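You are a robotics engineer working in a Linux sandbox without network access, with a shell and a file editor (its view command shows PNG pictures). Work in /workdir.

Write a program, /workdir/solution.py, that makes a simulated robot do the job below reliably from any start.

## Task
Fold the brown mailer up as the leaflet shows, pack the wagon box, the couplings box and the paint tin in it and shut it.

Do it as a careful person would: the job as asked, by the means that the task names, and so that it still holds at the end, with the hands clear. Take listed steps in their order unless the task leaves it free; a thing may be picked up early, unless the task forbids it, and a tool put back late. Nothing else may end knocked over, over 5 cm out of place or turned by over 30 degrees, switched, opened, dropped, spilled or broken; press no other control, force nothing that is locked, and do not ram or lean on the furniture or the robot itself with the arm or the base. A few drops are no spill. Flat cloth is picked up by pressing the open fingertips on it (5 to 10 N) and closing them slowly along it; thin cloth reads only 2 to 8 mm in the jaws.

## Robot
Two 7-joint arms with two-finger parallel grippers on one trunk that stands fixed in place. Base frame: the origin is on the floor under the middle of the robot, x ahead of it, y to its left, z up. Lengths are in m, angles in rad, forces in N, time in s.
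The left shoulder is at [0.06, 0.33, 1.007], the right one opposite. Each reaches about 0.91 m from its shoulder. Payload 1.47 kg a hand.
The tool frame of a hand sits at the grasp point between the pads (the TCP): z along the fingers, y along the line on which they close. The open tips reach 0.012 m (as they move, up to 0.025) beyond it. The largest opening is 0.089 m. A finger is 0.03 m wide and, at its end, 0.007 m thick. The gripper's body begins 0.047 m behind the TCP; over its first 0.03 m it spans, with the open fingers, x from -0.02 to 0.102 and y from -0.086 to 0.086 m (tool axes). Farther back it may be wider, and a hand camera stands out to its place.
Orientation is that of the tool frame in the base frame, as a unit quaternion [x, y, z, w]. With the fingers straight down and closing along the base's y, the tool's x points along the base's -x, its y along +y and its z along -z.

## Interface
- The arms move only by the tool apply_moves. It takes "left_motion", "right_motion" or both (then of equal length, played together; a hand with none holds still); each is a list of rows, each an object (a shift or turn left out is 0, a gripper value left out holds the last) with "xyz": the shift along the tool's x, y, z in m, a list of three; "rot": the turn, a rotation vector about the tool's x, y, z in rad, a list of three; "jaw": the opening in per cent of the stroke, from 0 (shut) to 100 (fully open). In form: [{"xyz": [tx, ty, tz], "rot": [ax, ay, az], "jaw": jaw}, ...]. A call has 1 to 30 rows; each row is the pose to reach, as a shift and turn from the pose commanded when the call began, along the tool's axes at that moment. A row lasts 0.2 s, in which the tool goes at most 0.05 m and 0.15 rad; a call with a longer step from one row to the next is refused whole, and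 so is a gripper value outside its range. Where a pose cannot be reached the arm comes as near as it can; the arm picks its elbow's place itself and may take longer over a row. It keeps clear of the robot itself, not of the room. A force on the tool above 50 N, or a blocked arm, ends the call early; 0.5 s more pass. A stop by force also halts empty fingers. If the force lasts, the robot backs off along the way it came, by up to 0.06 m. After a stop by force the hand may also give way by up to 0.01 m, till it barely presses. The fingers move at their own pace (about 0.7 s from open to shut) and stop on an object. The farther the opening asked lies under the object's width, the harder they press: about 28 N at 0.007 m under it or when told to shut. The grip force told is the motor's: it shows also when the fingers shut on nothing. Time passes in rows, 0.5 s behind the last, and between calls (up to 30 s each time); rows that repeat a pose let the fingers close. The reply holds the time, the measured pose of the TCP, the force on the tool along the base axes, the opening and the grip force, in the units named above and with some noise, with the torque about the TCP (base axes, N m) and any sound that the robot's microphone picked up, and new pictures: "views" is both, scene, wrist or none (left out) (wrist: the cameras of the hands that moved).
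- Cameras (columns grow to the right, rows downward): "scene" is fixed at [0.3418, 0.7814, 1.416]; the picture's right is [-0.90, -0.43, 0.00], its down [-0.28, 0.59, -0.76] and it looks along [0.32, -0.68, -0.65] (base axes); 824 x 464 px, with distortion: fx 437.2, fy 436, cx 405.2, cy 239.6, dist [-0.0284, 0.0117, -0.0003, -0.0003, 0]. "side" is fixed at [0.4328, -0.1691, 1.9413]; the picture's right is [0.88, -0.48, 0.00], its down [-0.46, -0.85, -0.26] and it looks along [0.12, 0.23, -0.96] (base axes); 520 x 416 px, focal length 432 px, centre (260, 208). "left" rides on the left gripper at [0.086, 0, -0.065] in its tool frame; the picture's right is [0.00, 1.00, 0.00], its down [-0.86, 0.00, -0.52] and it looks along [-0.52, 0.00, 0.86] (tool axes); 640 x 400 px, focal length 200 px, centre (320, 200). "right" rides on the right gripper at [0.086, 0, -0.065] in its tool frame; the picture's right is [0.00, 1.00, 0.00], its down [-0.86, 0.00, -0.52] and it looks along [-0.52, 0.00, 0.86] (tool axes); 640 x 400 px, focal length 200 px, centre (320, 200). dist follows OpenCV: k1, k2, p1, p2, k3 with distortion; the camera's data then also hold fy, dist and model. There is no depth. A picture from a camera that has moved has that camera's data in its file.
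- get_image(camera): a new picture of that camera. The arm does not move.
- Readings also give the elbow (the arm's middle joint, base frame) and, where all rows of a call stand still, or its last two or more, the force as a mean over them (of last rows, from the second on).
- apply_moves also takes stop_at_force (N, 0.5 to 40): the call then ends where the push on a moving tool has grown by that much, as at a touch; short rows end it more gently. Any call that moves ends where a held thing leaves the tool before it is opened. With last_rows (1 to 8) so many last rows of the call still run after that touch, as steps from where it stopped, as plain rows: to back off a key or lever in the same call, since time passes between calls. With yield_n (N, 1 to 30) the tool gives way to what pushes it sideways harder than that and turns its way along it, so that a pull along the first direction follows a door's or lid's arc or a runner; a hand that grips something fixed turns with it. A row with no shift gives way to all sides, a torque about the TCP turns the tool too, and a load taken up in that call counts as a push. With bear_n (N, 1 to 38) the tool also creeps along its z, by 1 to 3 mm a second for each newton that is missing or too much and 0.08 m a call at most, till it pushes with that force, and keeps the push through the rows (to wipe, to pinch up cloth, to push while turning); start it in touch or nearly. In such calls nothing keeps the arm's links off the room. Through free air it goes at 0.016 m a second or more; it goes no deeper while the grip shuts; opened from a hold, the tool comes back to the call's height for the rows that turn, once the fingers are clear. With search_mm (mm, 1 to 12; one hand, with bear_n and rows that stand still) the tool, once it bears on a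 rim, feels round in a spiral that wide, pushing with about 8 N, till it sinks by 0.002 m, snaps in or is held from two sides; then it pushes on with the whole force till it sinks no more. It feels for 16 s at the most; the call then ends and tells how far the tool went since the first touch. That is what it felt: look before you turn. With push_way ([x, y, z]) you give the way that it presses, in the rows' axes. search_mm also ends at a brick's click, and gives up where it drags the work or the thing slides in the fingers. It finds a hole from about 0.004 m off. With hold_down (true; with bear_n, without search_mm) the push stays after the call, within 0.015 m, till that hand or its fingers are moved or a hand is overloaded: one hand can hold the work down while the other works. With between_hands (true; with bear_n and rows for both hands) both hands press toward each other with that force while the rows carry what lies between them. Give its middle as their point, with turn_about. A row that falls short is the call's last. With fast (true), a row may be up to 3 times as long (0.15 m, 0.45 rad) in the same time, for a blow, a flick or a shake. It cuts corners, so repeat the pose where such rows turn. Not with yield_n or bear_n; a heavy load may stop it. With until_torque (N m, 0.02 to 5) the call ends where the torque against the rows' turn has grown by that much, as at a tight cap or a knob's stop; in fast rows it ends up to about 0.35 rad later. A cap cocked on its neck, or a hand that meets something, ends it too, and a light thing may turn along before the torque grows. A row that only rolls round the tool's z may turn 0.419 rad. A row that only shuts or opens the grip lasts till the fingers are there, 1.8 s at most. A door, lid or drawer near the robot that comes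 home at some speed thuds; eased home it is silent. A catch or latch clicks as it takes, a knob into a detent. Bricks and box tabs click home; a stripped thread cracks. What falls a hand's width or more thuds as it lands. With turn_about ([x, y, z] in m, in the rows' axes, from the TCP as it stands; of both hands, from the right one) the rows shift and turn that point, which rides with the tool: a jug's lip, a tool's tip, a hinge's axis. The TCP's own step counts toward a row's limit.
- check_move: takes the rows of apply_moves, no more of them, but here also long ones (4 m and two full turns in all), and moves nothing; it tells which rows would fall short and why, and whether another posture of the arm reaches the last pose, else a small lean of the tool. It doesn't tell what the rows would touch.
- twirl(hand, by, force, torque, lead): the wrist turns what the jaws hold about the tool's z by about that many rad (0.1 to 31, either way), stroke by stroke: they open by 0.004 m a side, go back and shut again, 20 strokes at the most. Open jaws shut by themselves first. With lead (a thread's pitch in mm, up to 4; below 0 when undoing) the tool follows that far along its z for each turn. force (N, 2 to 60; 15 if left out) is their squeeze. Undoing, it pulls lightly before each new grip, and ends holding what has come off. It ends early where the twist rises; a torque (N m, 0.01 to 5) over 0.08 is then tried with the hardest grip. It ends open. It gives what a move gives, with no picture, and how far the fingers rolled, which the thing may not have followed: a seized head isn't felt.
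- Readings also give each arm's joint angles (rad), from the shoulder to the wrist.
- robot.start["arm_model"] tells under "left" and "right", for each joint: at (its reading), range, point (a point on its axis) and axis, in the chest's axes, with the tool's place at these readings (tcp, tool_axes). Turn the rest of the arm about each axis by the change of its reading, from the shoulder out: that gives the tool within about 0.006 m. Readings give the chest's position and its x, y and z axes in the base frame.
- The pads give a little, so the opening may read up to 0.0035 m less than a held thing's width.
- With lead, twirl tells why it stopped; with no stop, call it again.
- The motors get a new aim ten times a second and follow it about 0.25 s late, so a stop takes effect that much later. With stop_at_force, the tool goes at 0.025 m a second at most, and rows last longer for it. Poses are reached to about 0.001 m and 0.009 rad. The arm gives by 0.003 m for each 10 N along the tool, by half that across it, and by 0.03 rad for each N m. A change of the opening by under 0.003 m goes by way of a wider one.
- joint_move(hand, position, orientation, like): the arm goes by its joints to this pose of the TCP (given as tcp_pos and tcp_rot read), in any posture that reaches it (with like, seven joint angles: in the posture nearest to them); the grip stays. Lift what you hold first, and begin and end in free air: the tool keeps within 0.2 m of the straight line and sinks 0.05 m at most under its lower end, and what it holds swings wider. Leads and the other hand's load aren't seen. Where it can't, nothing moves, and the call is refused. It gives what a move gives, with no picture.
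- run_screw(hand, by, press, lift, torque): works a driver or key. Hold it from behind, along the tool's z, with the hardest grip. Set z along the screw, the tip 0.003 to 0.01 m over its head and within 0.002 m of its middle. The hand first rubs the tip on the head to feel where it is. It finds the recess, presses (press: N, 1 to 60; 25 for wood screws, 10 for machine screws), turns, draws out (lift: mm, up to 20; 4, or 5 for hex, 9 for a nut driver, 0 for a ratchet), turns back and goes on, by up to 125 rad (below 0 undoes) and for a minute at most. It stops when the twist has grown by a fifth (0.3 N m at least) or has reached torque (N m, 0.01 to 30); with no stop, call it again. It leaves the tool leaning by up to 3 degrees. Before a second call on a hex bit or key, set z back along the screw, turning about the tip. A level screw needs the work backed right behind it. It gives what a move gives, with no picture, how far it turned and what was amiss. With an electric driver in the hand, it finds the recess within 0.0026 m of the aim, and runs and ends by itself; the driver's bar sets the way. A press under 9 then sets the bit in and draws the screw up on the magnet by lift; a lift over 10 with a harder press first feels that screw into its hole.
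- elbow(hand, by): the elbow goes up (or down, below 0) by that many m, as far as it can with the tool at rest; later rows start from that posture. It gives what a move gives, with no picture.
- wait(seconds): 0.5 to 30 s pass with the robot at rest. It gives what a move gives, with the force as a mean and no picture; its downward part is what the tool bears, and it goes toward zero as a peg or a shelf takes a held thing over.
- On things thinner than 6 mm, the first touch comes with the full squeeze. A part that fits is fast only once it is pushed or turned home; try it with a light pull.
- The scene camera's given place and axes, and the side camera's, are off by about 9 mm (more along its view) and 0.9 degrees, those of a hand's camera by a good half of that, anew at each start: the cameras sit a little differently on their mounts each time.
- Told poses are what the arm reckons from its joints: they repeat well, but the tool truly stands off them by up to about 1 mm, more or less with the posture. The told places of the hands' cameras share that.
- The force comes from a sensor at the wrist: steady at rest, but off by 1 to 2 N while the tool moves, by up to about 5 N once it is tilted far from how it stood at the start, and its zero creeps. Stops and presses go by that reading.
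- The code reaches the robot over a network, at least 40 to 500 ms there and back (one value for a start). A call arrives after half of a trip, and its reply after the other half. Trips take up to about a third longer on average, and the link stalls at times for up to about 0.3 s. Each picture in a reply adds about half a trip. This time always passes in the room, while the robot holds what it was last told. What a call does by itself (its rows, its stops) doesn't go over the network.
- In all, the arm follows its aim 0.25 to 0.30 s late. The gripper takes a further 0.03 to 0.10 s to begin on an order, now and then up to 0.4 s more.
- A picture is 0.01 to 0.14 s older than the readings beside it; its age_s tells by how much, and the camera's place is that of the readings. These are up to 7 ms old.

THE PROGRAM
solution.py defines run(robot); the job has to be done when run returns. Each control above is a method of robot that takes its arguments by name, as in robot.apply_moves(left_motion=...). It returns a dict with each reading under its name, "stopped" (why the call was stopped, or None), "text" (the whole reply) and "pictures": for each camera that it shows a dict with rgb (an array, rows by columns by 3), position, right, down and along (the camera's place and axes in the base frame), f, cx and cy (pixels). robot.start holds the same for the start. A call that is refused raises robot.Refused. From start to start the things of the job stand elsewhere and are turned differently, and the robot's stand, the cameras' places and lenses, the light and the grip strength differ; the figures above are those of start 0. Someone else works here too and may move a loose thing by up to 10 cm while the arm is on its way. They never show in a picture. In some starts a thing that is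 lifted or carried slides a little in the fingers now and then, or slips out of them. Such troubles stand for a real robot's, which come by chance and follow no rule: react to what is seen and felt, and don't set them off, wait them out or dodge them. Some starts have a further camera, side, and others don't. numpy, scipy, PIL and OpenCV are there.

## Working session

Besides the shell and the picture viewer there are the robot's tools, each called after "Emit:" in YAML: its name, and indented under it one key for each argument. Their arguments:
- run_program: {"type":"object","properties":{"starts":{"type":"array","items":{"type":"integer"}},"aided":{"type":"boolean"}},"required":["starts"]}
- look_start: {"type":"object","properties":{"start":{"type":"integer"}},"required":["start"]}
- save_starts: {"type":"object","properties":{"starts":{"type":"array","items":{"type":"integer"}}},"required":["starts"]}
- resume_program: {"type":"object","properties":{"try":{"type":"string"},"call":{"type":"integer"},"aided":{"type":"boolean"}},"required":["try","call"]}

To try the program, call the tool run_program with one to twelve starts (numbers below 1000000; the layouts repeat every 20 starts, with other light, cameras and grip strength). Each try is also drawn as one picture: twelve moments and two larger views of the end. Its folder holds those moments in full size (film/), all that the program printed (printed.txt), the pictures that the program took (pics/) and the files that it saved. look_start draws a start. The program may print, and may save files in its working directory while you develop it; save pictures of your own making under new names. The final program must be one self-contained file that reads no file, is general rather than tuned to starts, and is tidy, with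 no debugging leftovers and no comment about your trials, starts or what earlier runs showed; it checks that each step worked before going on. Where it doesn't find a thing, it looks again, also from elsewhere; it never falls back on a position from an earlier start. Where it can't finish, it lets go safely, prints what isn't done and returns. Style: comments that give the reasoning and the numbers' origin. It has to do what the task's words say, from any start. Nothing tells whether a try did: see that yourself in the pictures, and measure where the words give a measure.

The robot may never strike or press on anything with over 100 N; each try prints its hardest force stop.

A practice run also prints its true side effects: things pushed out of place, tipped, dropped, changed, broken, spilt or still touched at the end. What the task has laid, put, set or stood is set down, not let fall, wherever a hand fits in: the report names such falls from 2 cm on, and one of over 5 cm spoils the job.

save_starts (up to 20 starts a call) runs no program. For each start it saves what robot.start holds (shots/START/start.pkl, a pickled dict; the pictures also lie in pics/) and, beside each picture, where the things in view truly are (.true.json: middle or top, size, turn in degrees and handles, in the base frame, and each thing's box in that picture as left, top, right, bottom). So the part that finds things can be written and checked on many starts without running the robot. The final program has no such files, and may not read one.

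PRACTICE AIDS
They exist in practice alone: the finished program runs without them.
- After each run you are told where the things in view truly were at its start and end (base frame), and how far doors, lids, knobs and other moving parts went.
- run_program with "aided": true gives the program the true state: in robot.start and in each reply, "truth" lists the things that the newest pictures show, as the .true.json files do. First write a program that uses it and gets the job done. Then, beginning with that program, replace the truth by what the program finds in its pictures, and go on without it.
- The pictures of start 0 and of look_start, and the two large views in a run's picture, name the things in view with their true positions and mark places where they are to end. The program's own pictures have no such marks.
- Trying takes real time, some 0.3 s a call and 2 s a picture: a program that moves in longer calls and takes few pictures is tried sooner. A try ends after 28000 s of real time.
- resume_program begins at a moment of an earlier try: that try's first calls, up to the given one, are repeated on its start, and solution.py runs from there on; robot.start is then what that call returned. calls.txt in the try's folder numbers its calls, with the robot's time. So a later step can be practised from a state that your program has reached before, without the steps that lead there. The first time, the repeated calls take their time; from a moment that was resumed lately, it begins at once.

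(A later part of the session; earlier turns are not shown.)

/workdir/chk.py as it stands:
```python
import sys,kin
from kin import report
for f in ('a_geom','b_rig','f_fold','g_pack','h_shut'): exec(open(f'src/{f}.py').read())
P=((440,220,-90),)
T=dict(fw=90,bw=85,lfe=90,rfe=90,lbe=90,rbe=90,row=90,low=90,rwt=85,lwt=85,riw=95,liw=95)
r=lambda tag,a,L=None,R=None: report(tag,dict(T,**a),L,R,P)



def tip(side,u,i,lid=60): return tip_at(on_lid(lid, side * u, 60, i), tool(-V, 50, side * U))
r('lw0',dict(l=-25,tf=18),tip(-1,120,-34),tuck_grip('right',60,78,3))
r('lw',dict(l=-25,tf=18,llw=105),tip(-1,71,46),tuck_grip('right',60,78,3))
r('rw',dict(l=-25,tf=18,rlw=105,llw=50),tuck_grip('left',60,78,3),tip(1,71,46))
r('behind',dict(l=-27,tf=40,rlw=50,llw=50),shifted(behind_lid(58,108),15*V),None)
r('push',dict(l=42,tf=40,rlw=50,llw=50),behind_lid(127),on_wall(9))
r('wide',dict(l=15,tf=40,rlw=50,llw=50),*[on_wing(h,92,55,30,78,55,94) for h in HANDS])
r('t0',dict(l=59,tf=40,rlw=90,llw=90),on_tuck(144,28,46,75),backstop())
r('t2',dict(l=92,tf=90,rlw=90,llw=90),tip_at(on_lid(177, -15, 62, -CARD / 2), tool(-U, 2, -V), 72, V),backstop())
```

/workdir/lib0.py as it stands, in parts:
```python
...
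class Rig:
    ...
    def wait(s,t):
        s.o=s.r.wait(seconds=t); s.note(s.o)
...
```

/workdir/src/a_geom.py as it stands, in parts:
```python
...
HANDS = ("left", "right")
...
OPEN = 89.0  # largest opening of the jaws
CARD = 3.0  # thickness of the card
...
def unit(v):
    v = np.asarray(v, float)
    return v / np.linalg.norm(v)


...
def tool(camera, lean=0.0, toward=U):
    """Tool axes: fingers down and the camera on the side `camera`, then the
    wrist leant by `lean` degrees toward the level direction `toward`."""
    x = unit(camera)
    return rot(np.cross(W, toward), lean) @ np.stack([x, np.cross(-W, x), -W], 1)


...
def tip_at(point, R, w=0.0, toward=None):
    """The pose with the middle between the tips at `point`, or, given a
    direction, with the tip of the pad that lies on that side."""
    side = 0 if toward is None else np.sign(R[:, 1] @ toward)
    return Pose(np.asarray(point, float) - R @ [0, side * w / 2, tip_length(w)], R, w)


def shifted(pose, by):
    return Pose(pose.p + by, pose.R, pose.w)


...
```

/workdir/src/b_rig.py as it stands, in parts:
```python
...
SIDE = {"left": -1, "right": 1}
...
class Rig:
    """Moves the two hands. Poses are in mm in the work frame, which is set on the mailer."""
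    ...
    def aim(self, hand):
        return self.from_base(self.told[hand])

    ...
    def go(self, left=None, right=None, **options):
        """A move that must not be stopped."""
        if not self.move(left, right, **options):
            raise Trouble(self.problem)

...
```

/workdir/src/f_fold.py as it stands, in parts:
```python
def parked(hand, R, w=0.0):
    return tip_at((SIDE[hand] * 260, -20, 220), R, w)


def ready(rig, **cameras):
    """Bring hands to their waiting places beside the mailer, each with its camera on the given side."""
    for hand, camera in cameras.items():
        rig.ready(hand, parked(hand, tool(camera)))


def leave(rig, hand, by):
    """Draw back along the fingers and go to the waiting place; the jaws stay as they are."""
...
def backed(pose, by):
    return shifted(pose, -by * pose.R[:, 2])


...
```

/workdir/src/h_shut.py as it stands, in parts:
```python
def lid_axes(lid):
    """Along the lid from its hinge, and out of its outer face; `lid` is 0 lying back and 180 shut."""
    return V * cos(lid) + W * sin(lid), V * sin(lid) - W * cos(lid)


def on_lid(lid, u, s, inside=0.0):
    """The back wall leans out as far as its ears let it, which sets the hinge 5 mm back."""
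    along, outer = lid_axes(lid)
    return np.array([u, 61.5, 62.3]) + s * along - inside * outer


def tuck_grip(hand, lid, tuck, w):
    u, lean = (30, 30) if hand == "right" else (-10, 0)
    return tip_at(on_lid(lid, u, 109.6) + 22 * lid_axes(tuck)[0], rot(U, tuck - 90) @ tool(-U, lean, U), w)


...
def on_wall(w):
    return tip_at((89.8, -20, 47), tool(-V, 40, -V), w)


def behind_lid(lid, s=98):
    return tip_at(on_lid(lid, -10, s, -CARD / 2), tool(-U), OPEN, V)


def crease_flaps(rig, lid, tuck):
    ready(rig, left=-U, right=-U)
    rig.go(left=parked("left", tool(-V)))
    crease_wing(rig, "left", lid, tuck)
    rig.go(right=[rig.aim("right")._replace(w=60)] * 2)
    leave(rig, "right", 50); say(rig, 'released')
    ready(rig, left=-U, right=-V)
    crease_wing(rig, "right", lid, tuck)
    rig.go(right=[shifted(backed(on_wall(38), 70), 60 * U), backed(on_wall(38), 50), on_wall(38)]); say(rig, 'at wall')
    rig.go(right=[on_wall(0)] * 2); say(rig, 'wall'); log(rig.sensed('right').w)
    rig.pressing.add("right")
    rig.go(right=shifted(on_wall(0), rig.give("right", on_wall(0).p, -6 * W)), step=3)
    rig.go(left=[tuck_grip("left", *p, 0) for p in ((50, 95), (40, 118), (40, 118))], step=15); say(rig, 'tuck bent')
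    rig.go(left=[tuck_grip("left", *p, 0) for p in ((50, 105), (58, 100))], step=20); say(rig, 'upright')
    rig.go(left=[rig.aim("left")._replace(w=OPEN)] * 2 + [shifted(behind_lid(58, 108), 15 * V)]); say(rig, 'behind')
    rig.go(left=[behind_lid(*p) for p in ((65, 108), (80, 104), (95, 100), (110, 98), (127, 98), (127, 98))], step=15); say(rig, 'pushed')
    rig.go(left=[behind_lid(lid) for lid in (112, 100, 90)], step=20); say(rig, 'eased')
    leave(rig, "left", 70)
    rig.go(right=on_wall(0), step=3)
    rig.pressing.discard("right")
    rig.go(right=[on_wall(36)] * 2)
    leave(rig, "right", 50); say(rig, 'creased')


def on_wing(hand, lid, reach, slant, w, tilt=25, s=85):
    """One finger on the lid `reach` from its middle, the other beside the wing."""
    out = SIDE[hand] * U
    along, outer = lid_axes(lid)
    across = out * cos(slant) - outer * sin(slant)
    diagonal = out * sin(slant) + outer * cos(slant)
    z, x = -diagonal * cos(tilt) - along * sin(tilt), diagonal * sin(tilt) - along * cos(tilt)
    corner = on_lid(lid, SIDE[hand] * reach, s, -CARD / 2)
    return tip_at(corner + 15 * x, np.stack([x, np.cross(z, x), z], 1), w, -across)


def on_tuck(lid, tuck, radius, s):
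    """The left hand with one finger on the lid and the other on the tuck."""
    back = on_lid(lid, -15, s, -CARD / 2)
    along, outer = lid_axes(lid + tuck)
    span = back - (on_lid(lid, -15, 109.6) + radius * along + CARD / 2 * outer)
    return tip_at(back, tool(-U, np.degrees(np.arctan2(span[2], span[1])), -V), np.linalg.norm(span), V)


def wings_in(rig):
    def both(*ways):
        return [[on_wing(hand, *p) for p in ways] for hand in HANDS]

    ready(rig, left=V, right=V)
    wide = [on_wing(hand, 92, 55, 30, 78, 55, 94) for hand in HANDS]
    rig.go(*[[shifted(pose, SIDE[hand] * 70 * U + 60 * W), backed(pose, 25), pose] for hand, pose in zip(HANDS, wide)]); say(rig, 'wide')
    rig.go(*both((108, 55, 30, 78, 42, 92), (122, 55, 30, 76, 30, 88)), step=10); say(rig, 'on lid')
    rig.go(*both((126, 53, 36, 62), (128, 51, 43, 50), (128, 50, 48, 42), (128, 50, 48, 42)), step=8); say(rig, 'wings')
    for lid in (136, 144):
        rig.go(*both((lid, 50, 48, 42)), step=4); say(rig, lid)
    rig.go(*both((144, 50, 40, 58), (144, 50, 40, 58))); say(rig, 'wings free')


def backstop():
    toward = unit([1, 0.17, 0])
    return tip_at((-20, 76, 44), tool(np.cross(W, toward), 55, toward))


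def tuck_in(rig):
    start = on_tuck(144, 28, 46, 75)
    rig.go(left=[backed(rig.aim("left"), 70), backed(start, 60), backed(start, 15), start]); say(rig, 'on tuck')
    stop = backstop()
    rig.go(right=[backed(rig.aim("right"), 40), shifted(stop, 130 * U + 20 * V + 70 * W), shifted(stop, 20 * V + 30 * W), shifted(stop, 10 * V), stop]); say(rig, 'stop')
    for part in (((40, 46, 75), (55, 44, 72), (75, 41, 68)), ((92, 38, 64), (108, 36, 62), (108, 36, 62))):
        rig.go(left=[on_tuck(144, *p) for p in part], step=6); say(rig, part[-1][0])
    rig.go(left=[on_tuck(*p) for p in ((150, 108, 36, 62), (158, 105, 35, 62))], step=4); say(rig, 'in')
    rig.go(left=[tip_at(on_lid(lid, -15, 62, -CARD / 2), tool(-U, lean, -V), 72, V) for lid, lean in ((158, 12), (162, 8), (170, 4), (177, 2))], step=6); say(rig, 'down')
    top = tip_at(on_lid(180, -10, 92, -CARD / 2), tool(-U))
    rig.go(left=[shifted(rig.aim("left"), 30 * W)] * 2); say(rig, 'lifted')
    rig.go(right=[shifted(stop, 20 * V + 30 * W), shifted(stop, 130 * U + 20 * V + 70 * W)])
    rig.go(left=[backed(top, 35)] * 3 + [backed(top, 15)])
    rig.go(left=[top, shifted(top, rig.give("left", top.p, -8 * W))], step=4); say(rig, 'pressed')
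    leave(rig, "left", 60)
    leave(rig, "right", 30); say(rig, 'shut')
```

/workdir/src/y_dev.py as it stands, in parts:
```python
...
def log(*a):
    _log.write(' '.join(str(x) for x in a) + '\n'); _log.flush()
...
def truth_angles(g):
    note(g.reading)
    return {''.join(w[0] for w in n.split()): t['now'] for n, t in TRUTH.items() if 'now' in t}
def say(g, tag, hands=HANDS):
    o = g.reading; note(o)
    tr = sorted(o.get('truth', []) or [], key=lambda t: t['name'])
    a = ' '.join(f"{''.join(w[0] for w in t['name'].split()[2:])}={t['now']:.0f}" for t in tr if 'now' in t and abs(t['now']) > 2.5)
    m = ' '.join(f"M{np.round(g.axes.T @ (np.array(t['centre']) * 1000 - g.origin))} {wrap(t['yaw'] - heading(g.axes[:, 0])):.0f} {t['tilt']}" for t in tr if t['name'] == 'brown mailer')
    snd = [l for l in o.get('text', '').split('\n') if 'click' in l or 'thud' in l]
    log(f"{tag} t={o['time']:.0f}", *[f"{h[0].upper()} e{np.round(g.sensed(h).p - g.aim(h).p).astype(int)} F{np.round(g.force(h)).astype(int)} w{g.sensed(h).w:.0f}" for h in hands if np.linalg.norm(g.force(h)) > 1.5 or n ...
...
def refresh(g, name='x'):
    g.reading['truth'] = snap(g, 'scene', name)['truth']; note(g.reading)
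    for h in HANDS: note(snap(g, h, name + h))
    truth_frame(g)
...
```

Emit:
resume_program:
  try: "048_start7"
  call: 149
  aided: true

```text
start 7: the program ran to its end; ended at 438 s after 29 calls; force stops 0; side effects: mailer lid is still touched; mailer right side is still touched; mailer right inner is still touched; picture: runs/050_start7/film.png
truly, at the start (base frame, m): brown mailer middle [0.361, 0.179, 0.741], turned -74.0 degrees; wagon box middle [0.565, -0.185, 0.761], turned 157.0 degrees; brown mailer inside top [0.365, 0.18, 0.743], turned -74.0 degrees; couplings box middle [0.592, -0.109, 0.756], turned 146.0 degrees; paint tin middle [0.643, -0.051, 0.761], turned 153.0 degrees; brown mailer back wall middle [0.445, 0.203, 0.741], turned to -0.0 degrees (shut 90.0, open 0.0); brown mailer left back ear middle [0.412, 0.313, 0.741], turned to 0.0 degrees (shut 90.0, open 0.0); brown mailer lid middle [0.527, 0.226, 0.741], turned to -0.0 degrees (shut 90.0, open 0.0); brown mailer left outer wall middle [0.327, 0.298, 0.741], turned to -0.0 degrees (shut 90.0, open 0.0); brown mailer right back ear middle [0.475, 0.092, 0.741], turned to 0.0 degrees (shut 90.0, open 0.0); brown mailer right inner wall middle [0.413, -0.005, 0.741], turned to 0.0 degrees (shut 90.0, open 0.0); brown mailer front wall middle [0.278, 0.155, 0.741], turned to 0.0 degrees (shut 90.0, open 0.0); brown mailer left lid wing middle [0.499, 0.327, 0.741], turned to 0.0 degrees (shut 90.0, open 0.0); brown mailer right outer wall middle [0.395, 0.059, 0.741], turned to -0.0 degrees (shut 90.0, open 0.0); goods board middle [0.599, -0.118, 0.743], turned 153.0 degrees; brown mailer left wall top middle [0.318, 0.331, 0.741], turned to 0.0 degrees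 (shut 90.0, open 0.0)
truly, at the end (base frame, m): brown mailer middle [0.428, 0.218, 0.743], turned -91.0 degrees; wagon box middle [0.414, 0.215, 0.759], turned -91.0 degrees; brown mailer inside top [0.432, 0.218, 0.745], turned -91.0 degrees; couplings box middle [0.459, 0.236, 0.756], turned -91.0 degrees; paint tin middle [0.457, 0.176, 0.76], turned -25.0 degrees; brown mailer tuck flap middle [0.42, 0.218, 0.918], turned to 35.8 degrees (shut 90.0, open 0.0); brown mailer right front ear middle [0.394, 0.128, 0.772], turned to 89.5 degrees (shut 90.0, open 0.0); brown mailer right wall top middle [0.426, 0.127, 0.804], turned to 91.6 degrees (shut 90.0, open 0.0); brown mailer right inner wall middle [0.427, 0.131, 0.774], turned to 88.8 degrees (shut 90.0, open 0.0); brown mailer right outer wall middle [0.427, 0.124, 0.774], turned to 89.5 degrees (shut 90.0, open 0.0); brown mailer right lid wing middle [0.449, 0.123, 0.848], turned to 55.0 degrees (shut 90.0, open 0.0); brown mailer right back ear middle [0.461, 0.127, 0.776], turned to 89.4 degrees (shut 90.0, open 0.0); brown mailer lid middle [0.467, 0.217, 0.855], turned to 29.3 degrees (shut 90.0, open 0.0); brown mailer front wall middle [0.37, 0.218, 0.772], turned to 87.8 degrees (shut 90.0, open 0.0); brown mailer left lid wing middle [0.451, 0.312, 0.848], turned to 54.5 degrees (shut 90.0, open 0.0); brown mailer left wall top middle [0.428, 0.308, 0.804], turned to 91.5 degrees (shut 90.0, open 0.0)
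truly, parts that move: brown mailer back wall turns from 90 (shut) to 0 (open) degrees: -0 at the start, -0 to 83.9 on the way, 83.3 at the end; brown mailer left back ear turns from 90 (shut) to 0 (open) degrees: 0 at the start, 0 to 89.5 on the way, 89.5 at the end; brown mailer lid turns from 90 (shut) to 0 (open) degrees: -0 at the start, -39 to 29.3 on the way, 29.3 at the end; brown mailer left outer wall turns from 90 (shut) to 0 (open) degrees: -0 at the start, -0 to 89.6 on the way, 89.6 at the end; brown mailer right back ear turns from 90 (shut) to 0 (open) degrees: 0 at the start, 0 to 89.5 on the way, 89.4 at the end; brown mailer right inner wall turns from 90 (shut) to 0 (open) degrees: 0 at the start, 0 to 99.6 on the way, 88.8 at the end; brown mailer front wall turns from 90 (shut) to 0 (open) degrees: 0 at the start, 0 to 87.9 on the way, 87.8 at the end; brown mailer left lid wing turns from 90 (shut) to 0 (open) degrees: 0 at the start, -0.8 to 110.5 on the way, 54.5 at the end
```

```bash
cd /workdir; ./lg | sed -E 's/ (lbe|lfe|rbe|rfe|low|row|liw|riw|lwt|rwt)=[0-9]+//g'; grep get_image runs/050*/calls.txt | tail -12 | tr '\n' ' '
```

```text
runs/050_start7
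tuck t=382 | bw=84 l=-24 tf=18 M[0 0 1] 0 0
wing t=389 L e[-1 -1 1] F[-2 -1 0] w0 R e[0 0 0] F[2 0 0] w3 | bw=84 fw=88 llw=110 l=-24 tf=18 M[2 0 2] 0 0
off t=391 | bw=84 llw=56 l=-24 tf=18 M[0 1 2] 0 0
released t=398 | llw=56 M[0 1 1] 0 0
tuck t=410 | bw=84 llw=56 l=-22 tf=17 M[0 2 1] 0 0
wing t=418 L e[0 0 1] F[-2 0 0] w3 R e[1 0 0] F[2 0 0] w0 | bw=84 fw=88 llw=56 l=-24 rlw=111 tf=18 M[-2 0 2] -1 0
off t=420 | bw=84 llw=56 l=-22 rlw=56 tf=17 M[0 1 2] 0 0
at wall t=425 | bw=84 fw=88 llw=56 l=-22 rlw=56 tf=16 M[0 2 2] 0 0
wall t=427 | bw=84 fw=88 llw=56 l=-22 rlw=56 tf=16 M[1 2 2] 0 0
9.6
tuck bent t=431 L e[1 0 3] F[1 -1 4] w3 R e[0 1 3] F[0 1 4] w10 | bw=83 fw=88 llw=56 l=-39 rlw=56 tf=74 M[1 1 1] 0 0
upright t=432 L e[0 -1 -1] F[2 -2 -2] w3 R e[-1 1 3] F[0 0 4] w10 | bw=83 fw=88 llw=56 l=-22 rlw=56 tf=39 M[1 1 2] 0 0
behind t=435 R e[0 0 3] F[1 -1 5] w10 | bw=83 fw=88 llw=56 l=-22 rlw=56 tf=36 M[1 0 2] 0 0
SHORT left [-11.5 -30.8 165.9] for [-10 -40.8 153.6] [-0.206, -0.375, 0.48, 2.573, 0.222, 0.862, 1.644] [-4 12.2 14.5] [4.3 -7.1 6.1]
TROUBLE the left hand fell short ['crease_flaps:517', 'go:181']
16:38:14
56 147.7 s get_image 72 183.6 s get_image 99 240.8 s get_image 123 300.9 s get_image 124 301.6 s get_image 125 302.2 s get_image 147 364.0 s get_image 148 364.6 s get_image 149 365.3 s get_image 150 365.9 s get_image 151 366.6 s get_image 152 367.2 s get_image 
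```

View /workdir/runs/050_start7/film.png

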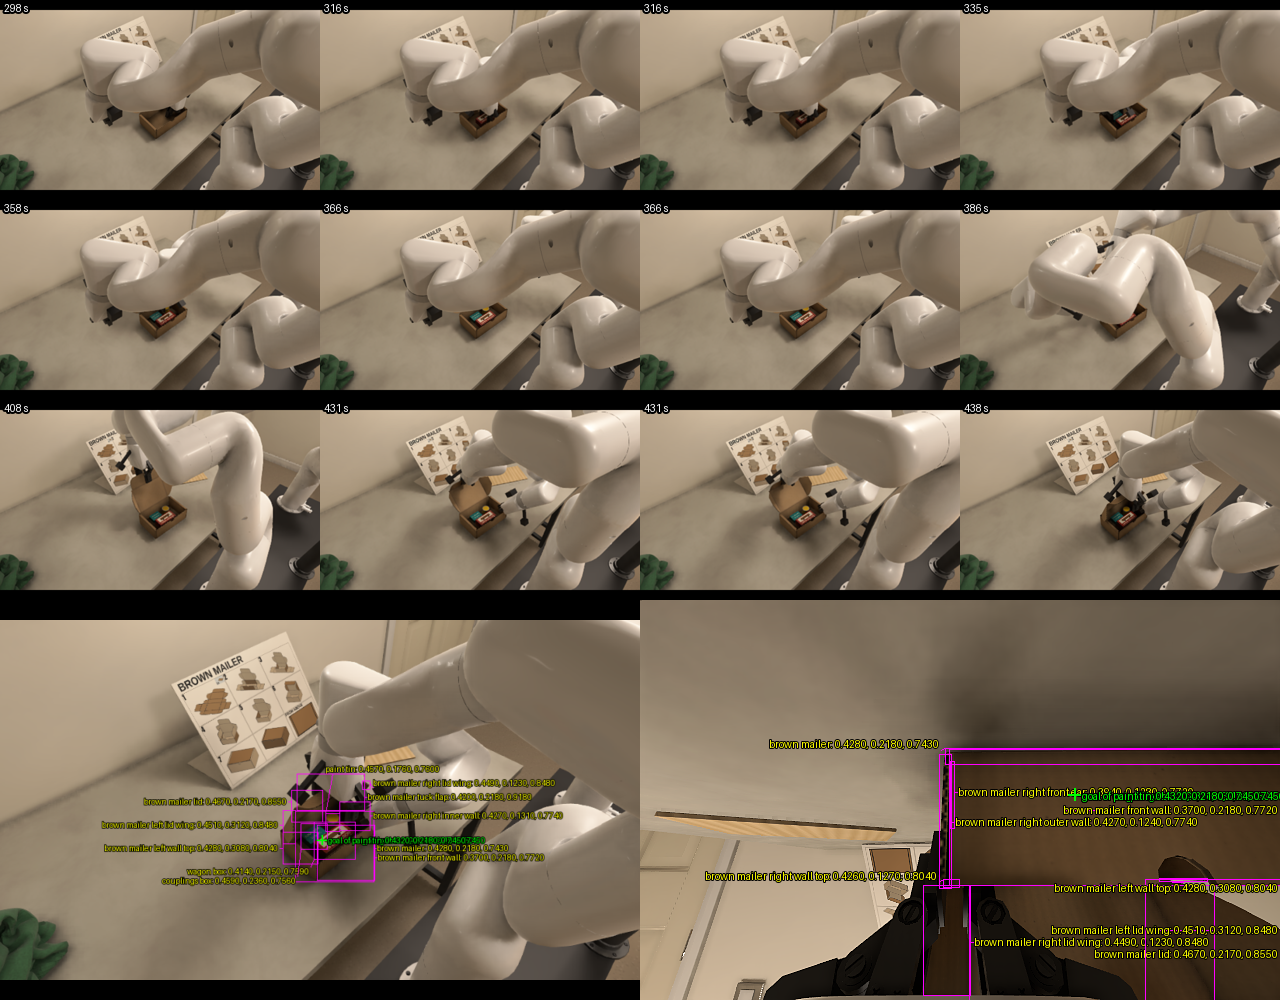

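```bash
cd /workdir; python3 - <<'E'
p='src/h_shut.py'; s=open(p).read()
s=s.replace("((65, 108), (80, 104), (95, 100), (110, 98), (127, 98), (127, 98))","((65, 108), (80, 104), (95, 100), (108, 98), (108, 98))").replace("for lid in (112, 100, 90)","for lid in (95, 80)")
a=s.index("    wide = [on_wing"); b=s.index("    rig.go(*both((144, 50, 40, 58)")
s=s[:a]+'''    wide = [on_wing(hand, 82, 55, 30, 78, 58, 88) for hand in HANDS]
    rig.go(*[[shifted(pose, SIDE[hand] * 70 * U + 60 * W), backed(pose, 25), pose] for hand, pose in zip(HANDS, wide)]); say(rig, 'wide')
    rig.go(*both((96, 55, 30, 76, 48, 88)), step=8); say(rig, 'on lid')
    rig.go(*both((97, 53, 36, 62, 48, 88), (98, 51, 43, 50, 47, 88), (99, 50, 48, 42, 46, 88), (99, 50, 48, 42, 46, 87)), step=8); say(rig, 'wings')
    for lid, tilt, s in ((108, 42, 84), (118, 36, 82), (130, 30, 80), (144, 25, 79)):
        rig.go(*both((lid, 50, 48, 42, tilt, s)), step=4); say(rig, lid)
'''+s[b:].replace("(144, 50, 40, 58), (144, 50, 40, 58)","(144, 50, 40, 58, 25, 79), (144, 50, 40, 58, 25, 79)")
open(p,'w').write(s)
E
./mk
```

```text
built
16:39:29
```

Emit:
resume_program:
  try: "048_start7"
  call: 149
  aided: true

```text
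start 7: the program ran to its end; ended at 484 s after 52 calls; force stops 0; side effects: mailer lid is still touched; mailer right dust is still touched; mailer right roll is still touched; picture: runs/051_start7/film.png
truly, at the start (base frame, m): brown mailer middle [0.361, 0.179, 0.741], turned -74.0 degrees; wagon box middle [0.565, -0.185, 0.761], turned 157.0 degrees; brown mailer inside top [0.365, 0.18, 0.743], turned -74.0 degrees; couplings box middle [0.592, -0.109, 0.756], turned 146.0 degrees; paint tin middle [0.643, -0.051, 0.761], turned 153.0 degrees; brown mailer back wall middle [0.445, 0.203, 0.741], turned to -0.0 degrees (shut 90.0, open 0.0); brown mailer left back ear middle [0.412, 0.313, 0.741], turned to 0.0 degrees (shut 90.0, open 0.0); brown mailer lid middle [0.527, 0.226, 0.741], turned to -0.0 degrees (shut 90.0, open 0.0); brown mailer left outer wall middle [0.327, 0.298, 0.741], turned to -0.0 degrees (shut 90.0, open 0.0); brown mailer right back ear middle [0.475, 0.092, 0.741], turned to 0.0 degrees (shut 90.0, open 0.0); brown mailer right inner wall middle [0.413, -0.005, 0.741], turned to 0.0 degrees (shut 90.0, open 0.0); brown mailer front wall middle [0.278, 0.155, 0.741], turned to 0.0 degrees (shut 90.0, open 0.0); brown mailer left lid wing middle [0.499, 0.327, 0.741], turned to 0.0 degrees (shut 90.0, open 0.0); brown mailer right outer wall middle [0.395, 0.059, 0.741], turned to -0.0 degrees (shut 90.0, open 0.0); goods board middle [0.599, -0.118, 0.743], turned 153.0 degrees; brown mailer left wall top middle [0.318, 0.331, 0.741], turned to 0.0 degrees (shut 90.0, open 0.0)
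truly, at the end (base frame, m): brown mailer middle [0.456, 0.244, 0.741], turned -27.0 degrees; wagon box middle [0.449, 0.211, 0.758], turned -26.0 degrees; brown mailer inside top [0.458, 0.247, 0.743], turned -27.0 degrees; couplings box middle [0.448, 0.269, 0.753], turned -18.0 degrees; brown mailer right lid wing middle [0.511, 0.219, 0.816], turned to 169.4 degrees (shut 90.0, open 0.0); brown mailer right wall top middle [0.537, 0.203, 0.803], turned to 81.7 degrees (shut 90.0, open 0.0); brown mailer right inner wall middle [0.533, 0.205, 0.773], turned to 97.6 degrees (shut 90.0, open 0.0); brown mailer right outer wall middle [0.54, 0.201, 0.772], turned to 89.5 degrees (shut 90.0, open 0.0); brown mailer tuck flap middle [0.423, 0.178, 0.829], turned to 35.2 degrees (shut 90.0, open 0.0); brown mailer lid middle [0.458, 0.248, 0.82], turned to 71.8 degrees (shut 90.0, open 0.0); brown mailer left lid wing middle [0.366, 0.295, 0.825], turned to -12.6 degrees (shut 90.0, open 0.0); brown mailer left wall top middle [0.376, 0.285, 0.802], turned to 95.1 degrees (shut 90.0, open 0.0); brown mailer back wall middle [0.482, 0.294, 0.772], turned to 90.0 degrees (shut 90.0, open 0.0); brown mailer front wall middle [0.43, 0.192, 0.772], turned to 87.8 degrees (shut 90.0, open 0.0); brown mailer left inner wall middle [0.379, 0.283, 0.772], turned to 84.2 degrees (shut 90.0, open 0.0); brown mailer left outer wall middle [0.373, 0.286, 0.772], turned to 89.5 degrees (shut 90.0, open 0.0)
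truly, parts that move: brown mailer back wall turns from 90 (shut) to 0 (open) degrees: -0 at the start, -0 to 90 on the way, 90 at the end; brown mailer left back ear turns from 90 (shut) to 0 (open) degrees: 0 at the start, 0 to 89.5 on the way, 89.5 at the end; brown mailer lid turns from 90 (shut) to 0 (open) degrees: -0 at the start, -38.2 to 71.8 on the way, 71.8 at the end; brown mailer left outer wall turns from 90 (shut) to 0 (open) degrees: -0 at the start, -0 to 89.6 on the way, 89.5 at the end; brown mailer right back ear turns from 90 (shut) to 0 (open) degrees: 0 at the start, 0 to 89.5 on the way, 89.5 at the end; brown mailer right inner wall turns from 90 (shut) to 0 (open) degrees: 0 at the start, 0 to 99.7 on the way, 97.6 at the end; brown mailer front wall turns from 90 (shut) to 0 (open) degrees: 0 at the start, 0 to 87.9 on the way, 87.8 at the end; brown mailer left lid wing turns from 90 (shut) to 0 (open) degrees: 0 at the start, -12.6 to 110.7 on the way, -12.6 at the end
```

```bash
cd /workdir; ./lg | sed -E 's/ (lbe|lfe|rbe|rfe|low|row|liw|riw|lwt|rwt)=[0-9]+//g' | tail -n +12; grep get_image runs/051*/calls.txt | tail -12 | tr '\n' ' '
```

```text
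tuck bent t=428 L e[1 1 2] F[0 0 4] w3 R e[-1 1 4] F[0 1 5] w10 | bw=83 fw=88 llw=56 l=-38 rlw=56 tf=73 M[0 2 1] 0 0
upright t=431 L e[0 -1 -2] F[2 -2 -2] w3 R e[-2 0 4] F[0 1 5] w10 | bw=84 fw=88 llw=56 l=-22 rlw=56 tf=38 M[0 2 2] 0 0
behind t=433 L e[0 0 1] F[-1 0 2] w88 R e[-2 0 4] F[0 0 5] w10 | bw=84 fw=88 llw=56 l=-23 rlw=56 tf=38 M[0 2 2] 0 0
pushed t=436 L e[-2 2 2] F[-1 4 2] w89 R e[-2 -1 4] F[1 -2 6] w10 | fw=88 llw=56 l=22 rlw=56 tf=35 M[-1 -1 2] 1 0
eased t=437 L e[0 0 1] F[-1 -1 2] w88 R e[-2 -1 4] F[1 -2 6] w10 | bw=84 fw=88 llw=56 rlw=56 tf=41 M[0 0 2] 0 0
creased t=446 | llw=56 rlw=56 M[0 3 1] 0 0
== creased t=446 | llw=56 rlw=56 tf=36 M[0 0 1] 0 0
wide t=459 | llw=56 rlw=56 tf=36 M[0 0 1] 0 0
on lid t=461 | llw=56 l=6 rlw=56 tf=36 M[1 -10 1] 1 0
wings t=463 L e[-1 0 0] F[-2 -1 0] w41 R e[1 0 0] F[1 0 2] w43 | llw=97 l=5 rlw=97 tf=36 M[2 -17 1] 1 0
108 t=465 L e[-1 0 0] F[-1 0 -1] w42 R e[1 0 -1] F[2 1 2] w43 | llw=94 l=12 rlw=97 tf=36 M[2 -18 2] 2 0
118 t=467 L e[-1 1 0] F[-2 0 0] w42 R e[1 0 -1] F[1 1 2] w43 | llw=93 l=20 rlw=97 tf=36 M[2 -20 1] 1 0
130 t=468 R e[1 0 0] F[1 1 2] w43 | llw=93 l=29 rlw=97 M[2 -21 1] 2 0
144 t=471 R e[0 0 1] F[0 1 3] w41 | llw=90 l=41 rlw=102 M[3 -22 1] 2 0
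wings free t=473 R e[0 1 0] F[-1 1 2] w58 | llw=86 l=35 rlw=86 M[3 -30 1] 3 0
on tuck t=479 L e[-8 1 5] F[-17 -7 15] w82 R e[10 7 -3] F[13 5 -1] w59 | bw=88 llw=53 l=28 rlw=126 M[31 -42 20] 6 12
RESUME stopped in row 4 (left hand): the held thing left the tool
SHORT right [-5.7 84.4 83.2] for [-0.3 79.3 58] [0.475, 0.843, 0.312, 1.531, 1.319, 0.648, -0.572] [-0.2 -0.5 -0.4] [1.4 5.5 24.8]
TROUBLE the right hand fell short ['tuck_in:568', 'go:181']
16:44:45
125 302.2 s get_image 147 364.0 s get_image 148 364.6 s get_image 149 365.3 s get_image 150 365.9 s get_image 151 366.6 s get_image 152 367.2 s get_image 184 446.1 s get_image 185 446.8 s get_image 186 447.4 s get_image 197 473.3 s get_image 198 474.0 s get_image 
```

```bash
cd /workdir
python3 - <<'E'
p='src/h_shut.py'; s=open(p).read()
a=s.index("def behind_lid("); b=s.index("def crease_flaps")
s=s[:a]+'''def over_tuck(lid, tuck, radius, off=0.0):
    """The shut left fingers, upright, on the tuck's outer face."""
    along, outer = lid_axes(lid + tuck)
    return tip_at(on_lid(lid, 0, 109.6) + radius * along + (CARD / 2 + 4.5 * abs(outer[1]) + off) * outer, tool(-U))


'''+s[b:]
a=s.index('    rig.go(left=[tuck_grip("left", *p, 0) for p in ((50, 95)'); b=s.index('    rig.go(right=on_wall(0), step=3)')
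s=s[:a]+'''    behind = over_tuck(lid, tuck - lid, 36, 26)
    rig.go(left=[rig.aim("left")._replace(w=44)] * 2 + [backed(rig.aim("left")._replace(w=44), 55)] + [shifted(behind, 45 * W)] * 2 + [behind]); say(rig, 'behind')
    rig.go(left=[over_tuck(*p) for p in ((70, 20, 34), (90, 25, 34), (110, 28, 36))], step=20); say(rig, 'pushed')
    rig.go(left=[over_tuck(111, *p) for p in ((45, 41), (65, 42), (85, 42), (102, 41), (102, 41))], step=10); say(rig, 'tuck bent')
    rig.go(left=[over_tuck(111, 75, 50), shifted(over_tuck(111, 60, 62), 40 * W)], step=20); say(rig, 'eased')
    leave(rig, "left", 30)
'''+s[b:]
a=s.index("    wide = [on_wing"); b=s.index("def backstop")
s=s[:a]+'''    wide = [on_wing(hand, lid - 8, 55, 30, 80, 58, 92) for hand in HANDS]
    rig.go(*[[shifted(pose, SIDE[hand] * 70 * U + 60 * W), backed(pose, 25), pose] for hand, pose in zip(HANDS, wide)]); say(rig, 'wide')
    rig.go(*both((lid - 3, 54, 32, 72, 56, 91), (lid - 2, 51, 38, 56, 54, 90), (lid - 1, 49, 44, 42, 52, 88), (lid, 48, 46, 37, 50, 86)), step=8); say(rig, 'wings')
    for part in (((96, 46, 82), (108, 42, 78)), ((118, 36, 76), (130, 30, 76), (142, 25, 78))):
        rig.go(*both(*[(angle, 48, 46, 37, tilt, s) for angle, tilt, s in part]), step=4); say(rig, part[-1][0])
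    rig.go(*both((146, 49, 38, 54, 24, 80), (152, 50, 28, 72, 22, 84), (160, 50, 24, 78, 18, 88), (167, 50, 24, 78, 14, 90), (167, 50, 24, 78, 14, 90)), step=6); say(rig, 'pressed')
    rig.go(*both((150, 50, 24, 78, 20, 88), (130, 50, 24, 78, 25, 85), (115, 50, 24, 78, 30, 85)), step=10); say(rig, 'eased')
    rig.go(*[[backed(rig.aim(hand), 50), parked(hand, rig.aim(hand).R, 78)] for hand in HANDS]); say(rig, 'left')


'''+s[b:]
s=s.replace("def wings_in(rig):","def wings_in(rig, lid):")
a=s.index("    start = on_tuck(144, 28"); b=s.index("    rig.go(left=[tip_at(on_lid(lid, -15, 62")
s=s[:a]+'''    ready(rig, left=-U, right=V)
    start, stop = on_tuck(122, 40, 48, 75), backstop()
    rig.go([shifted(start, -100 * U + 50 * W), backed(start, 40), start], [shifted(stop, 160 * U + 30 * V + 60 * W), shifted(stop, 20 * V + 10 * W), shifted(stop, 10 * V)]); say(rig, 'before')
    rig.go(on_tuck(140, 40, 48, 75), stop, step=8); say(rig, 'on lid')
    for part in (((55, 47, 73), (75, 44, 68)), ((92, 40, 64), (108, 37, 62), (108, 37, 62))):
        rig.go(left=[on_tuck(140, *p) for p in part], step=6); say(rig, part[-1][0])
    rig.go(left=[on_tuck(*p) for p in ((150, 109, 36, 62), (158, 106, 35, 62))], step=4); say(rig, 'in')
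'''+s[b:]
open(p,'w').write(s)
E
cat > exp.py <<'E'
@guarded
def run(g):
    g=rig=Rig(g); refresh(g)
    crease_flaps(g,60,78); refresh(g,'c'); say(g,'== creased'); a=truth_angles(g); log(a)
    wings_in(g,a['l']+a['bw']); refresh(g,'d'); log(truth_angles(g))
    tuck_in(g); refresh(g,'end'); say(g,'== end')
    g.reading=g.robot.wait(seconds=5); refresh(g,'end2'); log(truth_angles(g))
E
./mk
```

```text
built
17:11:17
```

Emit:
resume_program:
  try: "048_start7"
  call: 149
  aided: true

```text
start 7: the program ran to its end; ended at 460 s after 39 calls; force stops 0; side effects: none; picture: runs/052_start7/film.png
truly, at the start (base frame, m): brown mailer middle [0.361, 0.179, 0.741], turned -74.0 degrees; wagon box middle [0.565, -0.185, 0.761], turned 157.0 degrees; brown mailer inside top [0.365, 0.18, 0.743], turned -74.0 degrees; couplings box middle [0.592, -0.109, 0.756], turned 146.0 degrees; paint tin middle [0.643, -0.051, 0.761], turned 153.0 degrees; brown mailer back wall middle [0.445, 0.203, 0.741], turned to -0.0 degrees (shut 90.0, open 0.0); brown mailer left back ear middle [0.412, 0.313, 0.741], turned to 0.0 degrees (shut 90.0, open 0.0); brown mailer lid middle [0.527, 0.226, 0.741], turned to -0.0 degrees (shut 90.0, open 0.0); brown mailer left outer wall middle [0.327, 0.298, 0.741], turned to -0.0 degrees (shut 90.0, open 0.0); brown mailer right back ear middle [0.475, 0.092, 0.741], turned to 0.0 degrees (shut 90.0, open 0.0); brown mailer right inner wall middle [0.413, -0.005, 0.741], turned to 0.0 degrees (shut 90.0, open 0.0); brown mailer front wall middle [0.278, 0.155, 0.741], turned to 0.0 degrees (shut 90.0, open 0.0); brown mailer left lid wing middle [0.499, 0.327, 0.741], turned to 0.0 degrees (shut 90.0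, open 0.0); brown mailer right outer wall middle [0.395, 0.059, 0.741], turned to -0.0 degrees (shut 90.0, open 0.0); goods board middle [0.599, -0.118, 0.743], turned 153.0 degrees; brown mailer left wall top middle [0.318, 0.331, 0.741], turned to 0.0 degrees (shut 90.0, open 0.0)
truly, at the end (base frame, m): brown mailer middle [0.439, 0.217, 0.741], turned -94.0 degrees; wagon box middle [0.425, 0.215, 0.758], turned -94.0 degrees; brown mailer inside top [0.443, 0.216, 0.743], turned -94.0 degrees; couplings box middle [0.471, 0.234, 0.753], turned -94.0 degrees; paint tin middle [0.465, 0.174, 0.758], turned -28.0 degrees; brown mailer left lid wing middle [0.494, 0.309, 0.859], turned to 54.1 degrees (shut 90.0, open 0.0); brown mailer right lid wing middle [0.481, 0.119, 0.859], turned to 56.2 degrees (shut 90.0, open 0.0); brown mailer tuck flap middle [0.491, 0.213, 0.93], turned to 50.6 degrees (shut 90.0, open 0.0); brown mailer lid middle [0.506, 0.212, 0.857], turned to 1.5 degrees (shut 90.0, open 0.0); brown mailer left wall top middle [0.444, 0.307, 0.803], turned to 88.3 degrees (shut 90.0, open 0.0); brown mailer right wall top middle [0.433, 0.127, 0.803], turned to 87.0 degrees (shut 90.0, open 0.0); brown mailer right back ear middle [0.468, 0.125, 0.773], turned to 89.4 degrees (shut 90.0, open 0.0); brown mailer left outer wall middle [0.444, 0.31, 0.772], turned to 89.5 degrees (shut 90.0, open 0.0); brown mailer left inner wall middle [0.444, 0.303, 0.773], turned to 91.1 degrees (shut 90.0, open 0.0); brown mailer right outer wall middle [0.433, 0.123, 0.772], turned to 89.5 degrees (shut 90.0, open 0.0); brown mailer right inner wall middle [0.433, 0.13, 0.773], turned to 92.3 degrees (shut 90.0, open 0.0)
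truly, parts that move: brown mailer back wall turns from 90 (shut) to 0 (open) degrees: -0 at the start, -0 to 84 on the way, 84 at the end; brown mailer left back ear turns from 90 (shut) to 0 (open) degrees: 0 at the start, 0 to 89.5 on the way, 89.4 at the end; brown mailer lid turns from 90 (shut) to 0 (open) degrees: -0 at the start, -24.2 to 25.9 on the way, 1.5 at the end; brown mailer left outer wall turns from 90 (shut) to 0 (open) degrees: -0 at the start, -0 to 89.6 on the way, 89.5 at the end; brown mailer right back ear turns from 90 (shut) to 0 (open) degrees: 0 at the start, 0 to 89.5 on the way, 89.4 at the end; brown mailer right inner wall turns from 90 (shut) to 0 (open) degrees: 0 at the start, 0 to 98.8 on the way, 92.3 at the end; brown mailer front wall turns from 90 (shut) to 0 (open) degrees: 0 at the start, 0 to 87.9 on the way, 87.8 at the end; brown mailer left lid wing turns from 90 (shut) to 0 (open) degrees: 0 at the start, -0.8 to 109.7 on the way, 54.1 at the end
```

```bash
cd /workdir; ./lg | sed -E "s/ (lbe|lfe|rbe|rfe|low|row|liw|riw|lwt|rwt)=[0-9]+//g; s/ '(lbe|lfe|rbe|rfe|low|row|liw|riw|lwt|rwt)': [0-9.]+,?//g" | tail -n +11; grep get_image runs/052*/calls.txt | tail -15 | cut -d' ' -f1 | tr '\n' ' '
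```

```text
9.6
behind t=432 R e[-2 1 3] F[1 0 4] w10 | bw=84 fw=88 llw=55 l=-22 rlw=57 tf=16 M[0 3 2] 0 0
pushed t=434 L e[-2 1 1] F[0 3 1] w0 R e[-2 0 4] F[0 -1 5] w10 | bw=84 fw=88 llw=54 l=23 rlw=56 tf=37 M[-1 1 2] 0 1
tuck bent t=437 L e[-1 0 1] F[0 0 4] w0 R e[-2 1 3] F[0 0 5] w10 | bw=84 fw=88 llw=54 l=26 rlw=56 tf=99 M[-1 2 2] 0 0
eased t=440 R e[-2 0 3] F[0 0 5] w10 | bw=84 fw=88 llw=54 rlw=56 tf=51 M[0 2 2] 0 0
creased t=448 | llw=54 rlw=56 tf=51 M[0 4 1] -1 0
== creased t=448 | llw=54 rlw=56 tf=51 M[0 0 1] 0 0
{'rwt': 87.0, 'rlw': 56.2, 'llw': 54.1, 'l': 1.6, 'fw': 87.8, 'tf': 50.6, 'bw': 84.0,}
HEARD ['right hand out of reach, approached as far as the arm can: row 9 (row 9: the arm is stretched; short by 0.011 m and 0.0 rad)']
SHORT left [-107.6 98.1 174.8] for [-100.1 82 157.3] [-0.115, 0.759, 0.07, 1.147, 0.155, 1.963, 0.449] [-0.4 -0.6 -0.4] [0.3 0.7 0.3]
TROUBLE the left hand fell short ['wings_in:553', 'go:181']
17:15:57
56 72 99 123 124 125 147 148 149 150 151 152 183 184 185 
```

```bash
cd /workdir; python3 - <<'E'
p='src/h_shut.py'; s=open(p).read()
a=s.index("def on_wing("); b=s.index("def on_tuck")
s=s[:a]+'''def on_wing(hand, lid, s, reach, wing, depth):
    """One finger's corner on the lid, `s` from the hinge and `reach` from the middle; the
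    other's beside the wing, `wing` from the middle and `depth` inside the lid."""
    side = SIDE[hand]
    along, outer = lid_axes(lid)
    z = -unit([side * np.interp(lid, (145, 166), (0.85, 0.4)), np.interp(lid, (75, 100, 140), (0.52, 0.28, 0)), 1])
    span = side * (wing - reach) * U - (depth + CARD / 2) * outer
    span -= along * (span @ z) / (along @ z)
    y = -side * unit(span)
    x = np.cross(y, z)
    x, y = x * -np.sign(x @ along), y * -np.sign(x @ along)
    corner = on_lid(lid, side * reach, s, -CARD / 2)
    return tip_at(corner + 15 * x, np.stack([x, y, z], 1), min(np.linalg.norm(span), OPEN), -span)


'''+s[b:]
a=s.index("    wide = [on_wing"); b=s.index("    rig.go(*[[backed(rig.aim(hand), 50), parked")
s=s[:a]+'''    wide = [on_wing(hand, lid - 8, 102, 62, 122, 42) for hand in HANDS]
    rig.go(*[[shifted(pose, SIDE[hand] * 70 * U + 60 * W), backed(pose, 30), pose] for hand, pose in zip(HANDS, wide)]); say(rig, 'wide')
    rig.go(*both((lid - 3, 102, 60, 114, 38), (lid - 3, 101, 54, 98, 36), (lid - 2, 99, 50, 85, 32), (lid, 96, 48, 76, 28)), step=8); say(rig, 'wings')
    for part in (((96, 92), (108, 87)), ((118, 84), (130, 82), (142, 82))):
        rig.go(*both(*[(*p, 48, 76, 27) for p in part]), step=4); say(rig, part[-1][0])
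    rig.go(*both((146, 82, 49, 92, 28), (152, 84, 50, 112, 28), (160, 88, 52, 120, 28), (167, 90, 52, 120, 26), (167, 90, 52, 120, 26)), step=6); say(rig, 'pressed')
    rig.go(*both(*[(angle, 88, 52, 120, 28) for angle in (150, 130, 115)]), step=10); say(rig, 'eased')
'''+s[b:]
open(p,'w').write(s)
s=open('chk.py').read()
s=s[:s.index("def tip(side")]+'''
for p,wg in (((77,102,62,122,42),55),((85,96,48,76,28),105),((108,87,48,76,27),105),((142,82,48,76,27),105),((152,84,50,112,28),88),((167,90,52,120,26),88)):
  q=[on_wing(h,*p) for h in HANDS]; r((p[0],round(q[0].w),q[0].R[:,0].round(1)),dict(l=max(p[0],85)-85,tf=51,rlw=wg,llw=wg),*q)
'''
open('chk.py','w').write(s)
E
python3 chk.py | paste -s | sed -E 's/\t    / /g; s/\t/\n/g'
cat > exp.py <<'E'
@guarded
def run(g):
    g=rig=Rig(g); refresh(g); a=truth_angles(g)
    wings_in(g,a['l']+a['bw']); refresh(g,'d'); log(truth_angles(g))
    tuck_in(g); refresh(g,'end'); say(g,'== end')
    g.reading=g.robot.wait(seconds=5); refresh(g,'end2'); log(truth_angles(g))
E
./mk
```

```text
(77, 83, array([-0.3,  0.7, -0.6])) L: [j7 0.1 j6 1.6 j5 0.5 j4 1.7] R: [j7 0.7 j6 1.2 j5 0.9 j4 1.5] hands 99 /
(85, 43, array([-0.4,  0.6, -0.6])) L: f+/l 0 f+/tf 6 f-/llw 0 [j7 0.3 j6 1.5 j5 0.6 j4 1.8] R: f+/rlw 0 f-/l 0 f-/tf 6 [j7 0.9 j6 1.1 j5 0.9 j4 1.5] hands 89 f+/f-
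(108, 41, array([-0.4,  0.8, -0.5])) L: f+/l 0 f-/llw 0 [j7 -0.0 j6 1.3 j5 0.6 j4 2.1] R: f+/rlw 0 f-/l 0 [j7 0.6 j6 0.8 j5 1.0 j4 1.8] hands 89 f+/f-
(142, 40, array([-0.3,  0.9, -0.3])) L: f+/l 0 f-/llw 0 [j7 -0.4 j6 1.1 j5 0.8 j4 2.4] R: f+/rlw 0 f-/l 0 [j7 0.2 j6 0.5 j5 1.2 j4 2.0] hands 88 f+/f-
(152, 78, array([0.2, 1. , 0.1])) L: f+/l 0 [j7 -1.0 j6 1.0 j5 0.8 j4 2.4] R: f-/l 0 [j7 -0.3 j6 0.5 j5 1.0 j4 2.0] hands 79 f+/f-
(167, 73, array([-0.1,  1. , -0. ])) L: f+/l 0 [j7 -0.5 j6 0.8 j5 0.6 j4 2.6] R: f-/l 0 [j7 0.5 j6 0.5 j5 0.5 j4 2.0] hands 82 k+/k-
built
17:16:46
```

Emit:
resume_program:
  try: "052_start7"
  call: 182
  aided: true

```text
start 7: the program crashed; ended at 450 s after 3 calls; force stops 0; side effects: none; picture: runs/053_start7/film.png
truly, at the start (base frame, m): brown mailer middle [0.361, 0.179, 0.741], turned -74.0 degrees; wagon box middle [0.565, -0.185, 0.761], turned 157.0 degrees; brown mailer inside top [0.365, 0.18, 0.743], turned -74.0 degrees; couplings box middle [0.592, -0.109, 0.756], turned 146.0 degrees; paint tin middle [0.643, -0.051, 0.761], turned 153.0 degrees; brown mailer back wall middle [0.445, 0.203, 0.741], turned to -0.0 degrees (shut 90.0, open 0.0); brown mailer left back ear middle [0.412, 0.313, 0.741], turned to 0.0 degrees (shut 90.0, open 0.0); brown mailer lid middle [0.527, 0.226, 0.741], turned to -0.0 degrees (shut 90.0, open 0.0); brown mailer left outer wall middle [0.327, 0.298, 0.741], turned to -0.0 degrees (shut 90.0, open 0.0); brown mailer right back ear middle [0.475, 0.092, 0.741], turned to 0.0 degrees (shut 90.0, open 0.0); brown mailer right inner wall middle [0.413, -0.005, 0.741], turned to 0.0 degrees (shut 90.0, open 0.0); brown mailer front wall middle [0.278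, 0.155, 0.741], turned to 0.0 degrees (shut 90.0, open 0.0); brown mailer left lid wing middle [0.499, 0.327, 0.741], turned to 0.0 degrees (shut 90.0, open 0.0); brown mailer right outer wall middle [0.395, 0.059, 0.741], turned to -0.0 degrees (shut 90.0, open 0.0); goods board middle [0.599, -0.118, 0.743], turned 153.0 degrees; brown mailer left wall top middle [0.318, 0.331, 0.741], turned to 0.0 degrees (shut 90.0, open 0.0)
truly, at the end (base frame, m): brown mailer middle [0.439, 0.217, 0.741], turned -94.0 degrees; wagon box middle [0.425, 0.215, 0.758], turned -94.0 degrees; brown mailer inside top [0.443, 0.216, 0.743], turned -94.0 degrees; couplings box middle [0.471, 0.234, 0.753], turned -94.0 degrees; paint tin middle [0.465, 0.174, 0.758], turned -28.0 degrees; brown mailer left lid wing middle [0.494, 0.309, 0.859], turned to 54.1 degrees (shut 90.0, open 0.0); brown mailer right lid wing middle [0.481, 0.119, 0.859], turned to 56.2 degrees (shut 90.0, open 0.0); brown mailer right wall top middle [0.433, 0.127, 0.803], turned to 87.0 degrees (shut 90.0, open 0.0); brown mailer left wall top middle [0.444, 0.307, 0.803], turned to 88.3 degrees (shut 90.0, open 0.0); brown mailer right outer wall middle [0.433, 0.123, 0.772], turned to 89.5 degrees (shut 90.0, open 0.0); brown mailer right front ear middle [0.4, 0.129, 0.772], turned to 89.5 degrees (shut 90.0, open 0.0); brown mailer left outer wall middle [0.444, 0.31, 0.772], turned to 89.5 degrees (shut 90.0, open 0.0); brown mailer right inner wall middle [0.433, 0.13, 0.773], turned to 92.3 degrees (shut 90.0, open 0.0); brown mailer left inner wall middle [0.444, 0.303, 0.773], turned to 91.1 degrees (shut 90.0, open 0.0); brown mailer tuck flap middle [0.491, 0.213, 0.93], turned to 50.6 degrees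 (shut 90.0, open 0.0); brown mailer left back ear middle [0.479, 0.304, 0.773], turned to 89.4 degrees (shut 90.0, open 0.0)
truly, parts that move: brown mailer back wall turns from 90 (shut) to 0 (open) degrees: -0 at the start, -0 to 84 on the way, 84 at the end; brown mailer left back ear turns from 90 (shut) to 0 (open) degrees: 0 at the start, 0 to 89.5 on the way, 89.4 at the end; brown mailer lid turns from 90 (shut) to 0 (open) degrees: -0 at the start, -24.2 to 25.9 on the way, 1.5 at the end; brown mailer left outer wall turns from 90 (shut) to 0 (open) degrees: -0 at the start, -0 to 89.6 on the way, 89.5 at the end; brown mailer right back ear turns from 90 (shut) to 0 (open) degrees: 0 at the start, 0 to 89.5 on the way, 89.4 at the end; brown mailer right inner wall turns from 90 (shut) to 0 (open) degrees: 0 at the start, 0 to 98.8 on the way, 92.3 at the end; brown mailer front wall turns from 90 (shut) to 0 (open) degrees: 0 at the start, 0 to 87.9 on the way, 87.8 at the end; brown mailer left lid wing turns from 90 (shut) to 0 (open) degrees: 0 at the start, -0.8 to 109.7 on the way, 54.1 at the end
Traceback (most recent call last):
  File "solution.py", line 610, in run
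    try: f(robot)
         ~^^^^^^^
  File "solution.py", line 635, in run
    wings_in(g,a['l']+a['bw']); refresh(g,'d'); log(truth_angles(g))
                      ~^^^^^^
KeyError: 'bw'
```

```bash
cd /workdir; cat > lq <<'E'
#!/bin/bash
./lg $1 $2 | sed -E "s/ (lbe|lfe|rbe|rfe|low|row|liw|riw|lwt|rwt)=[0-9]+//g; s/ ?'(lbe|lfe|rbe|rfe|low|row|liw|riw|lwt|rwt)': [0-9.]+,?//g"
E
chmod +x lq; ./lq; grep get_image runs/053*/calls.txt | tail -12 | cut -d' ' -f1 | tr '\n' ' '
```

```text
runs/053_start7
17:20:23
123 124 125 147 148 149 150 151 152 183 184 185 
```

```bash
cd /workdir; sed -i "s/a\['l'\]+a\['bw'\]/a['l']+a.get('bw',84)/" exp.py; ./mk
```

```text
built
17:20:31
```

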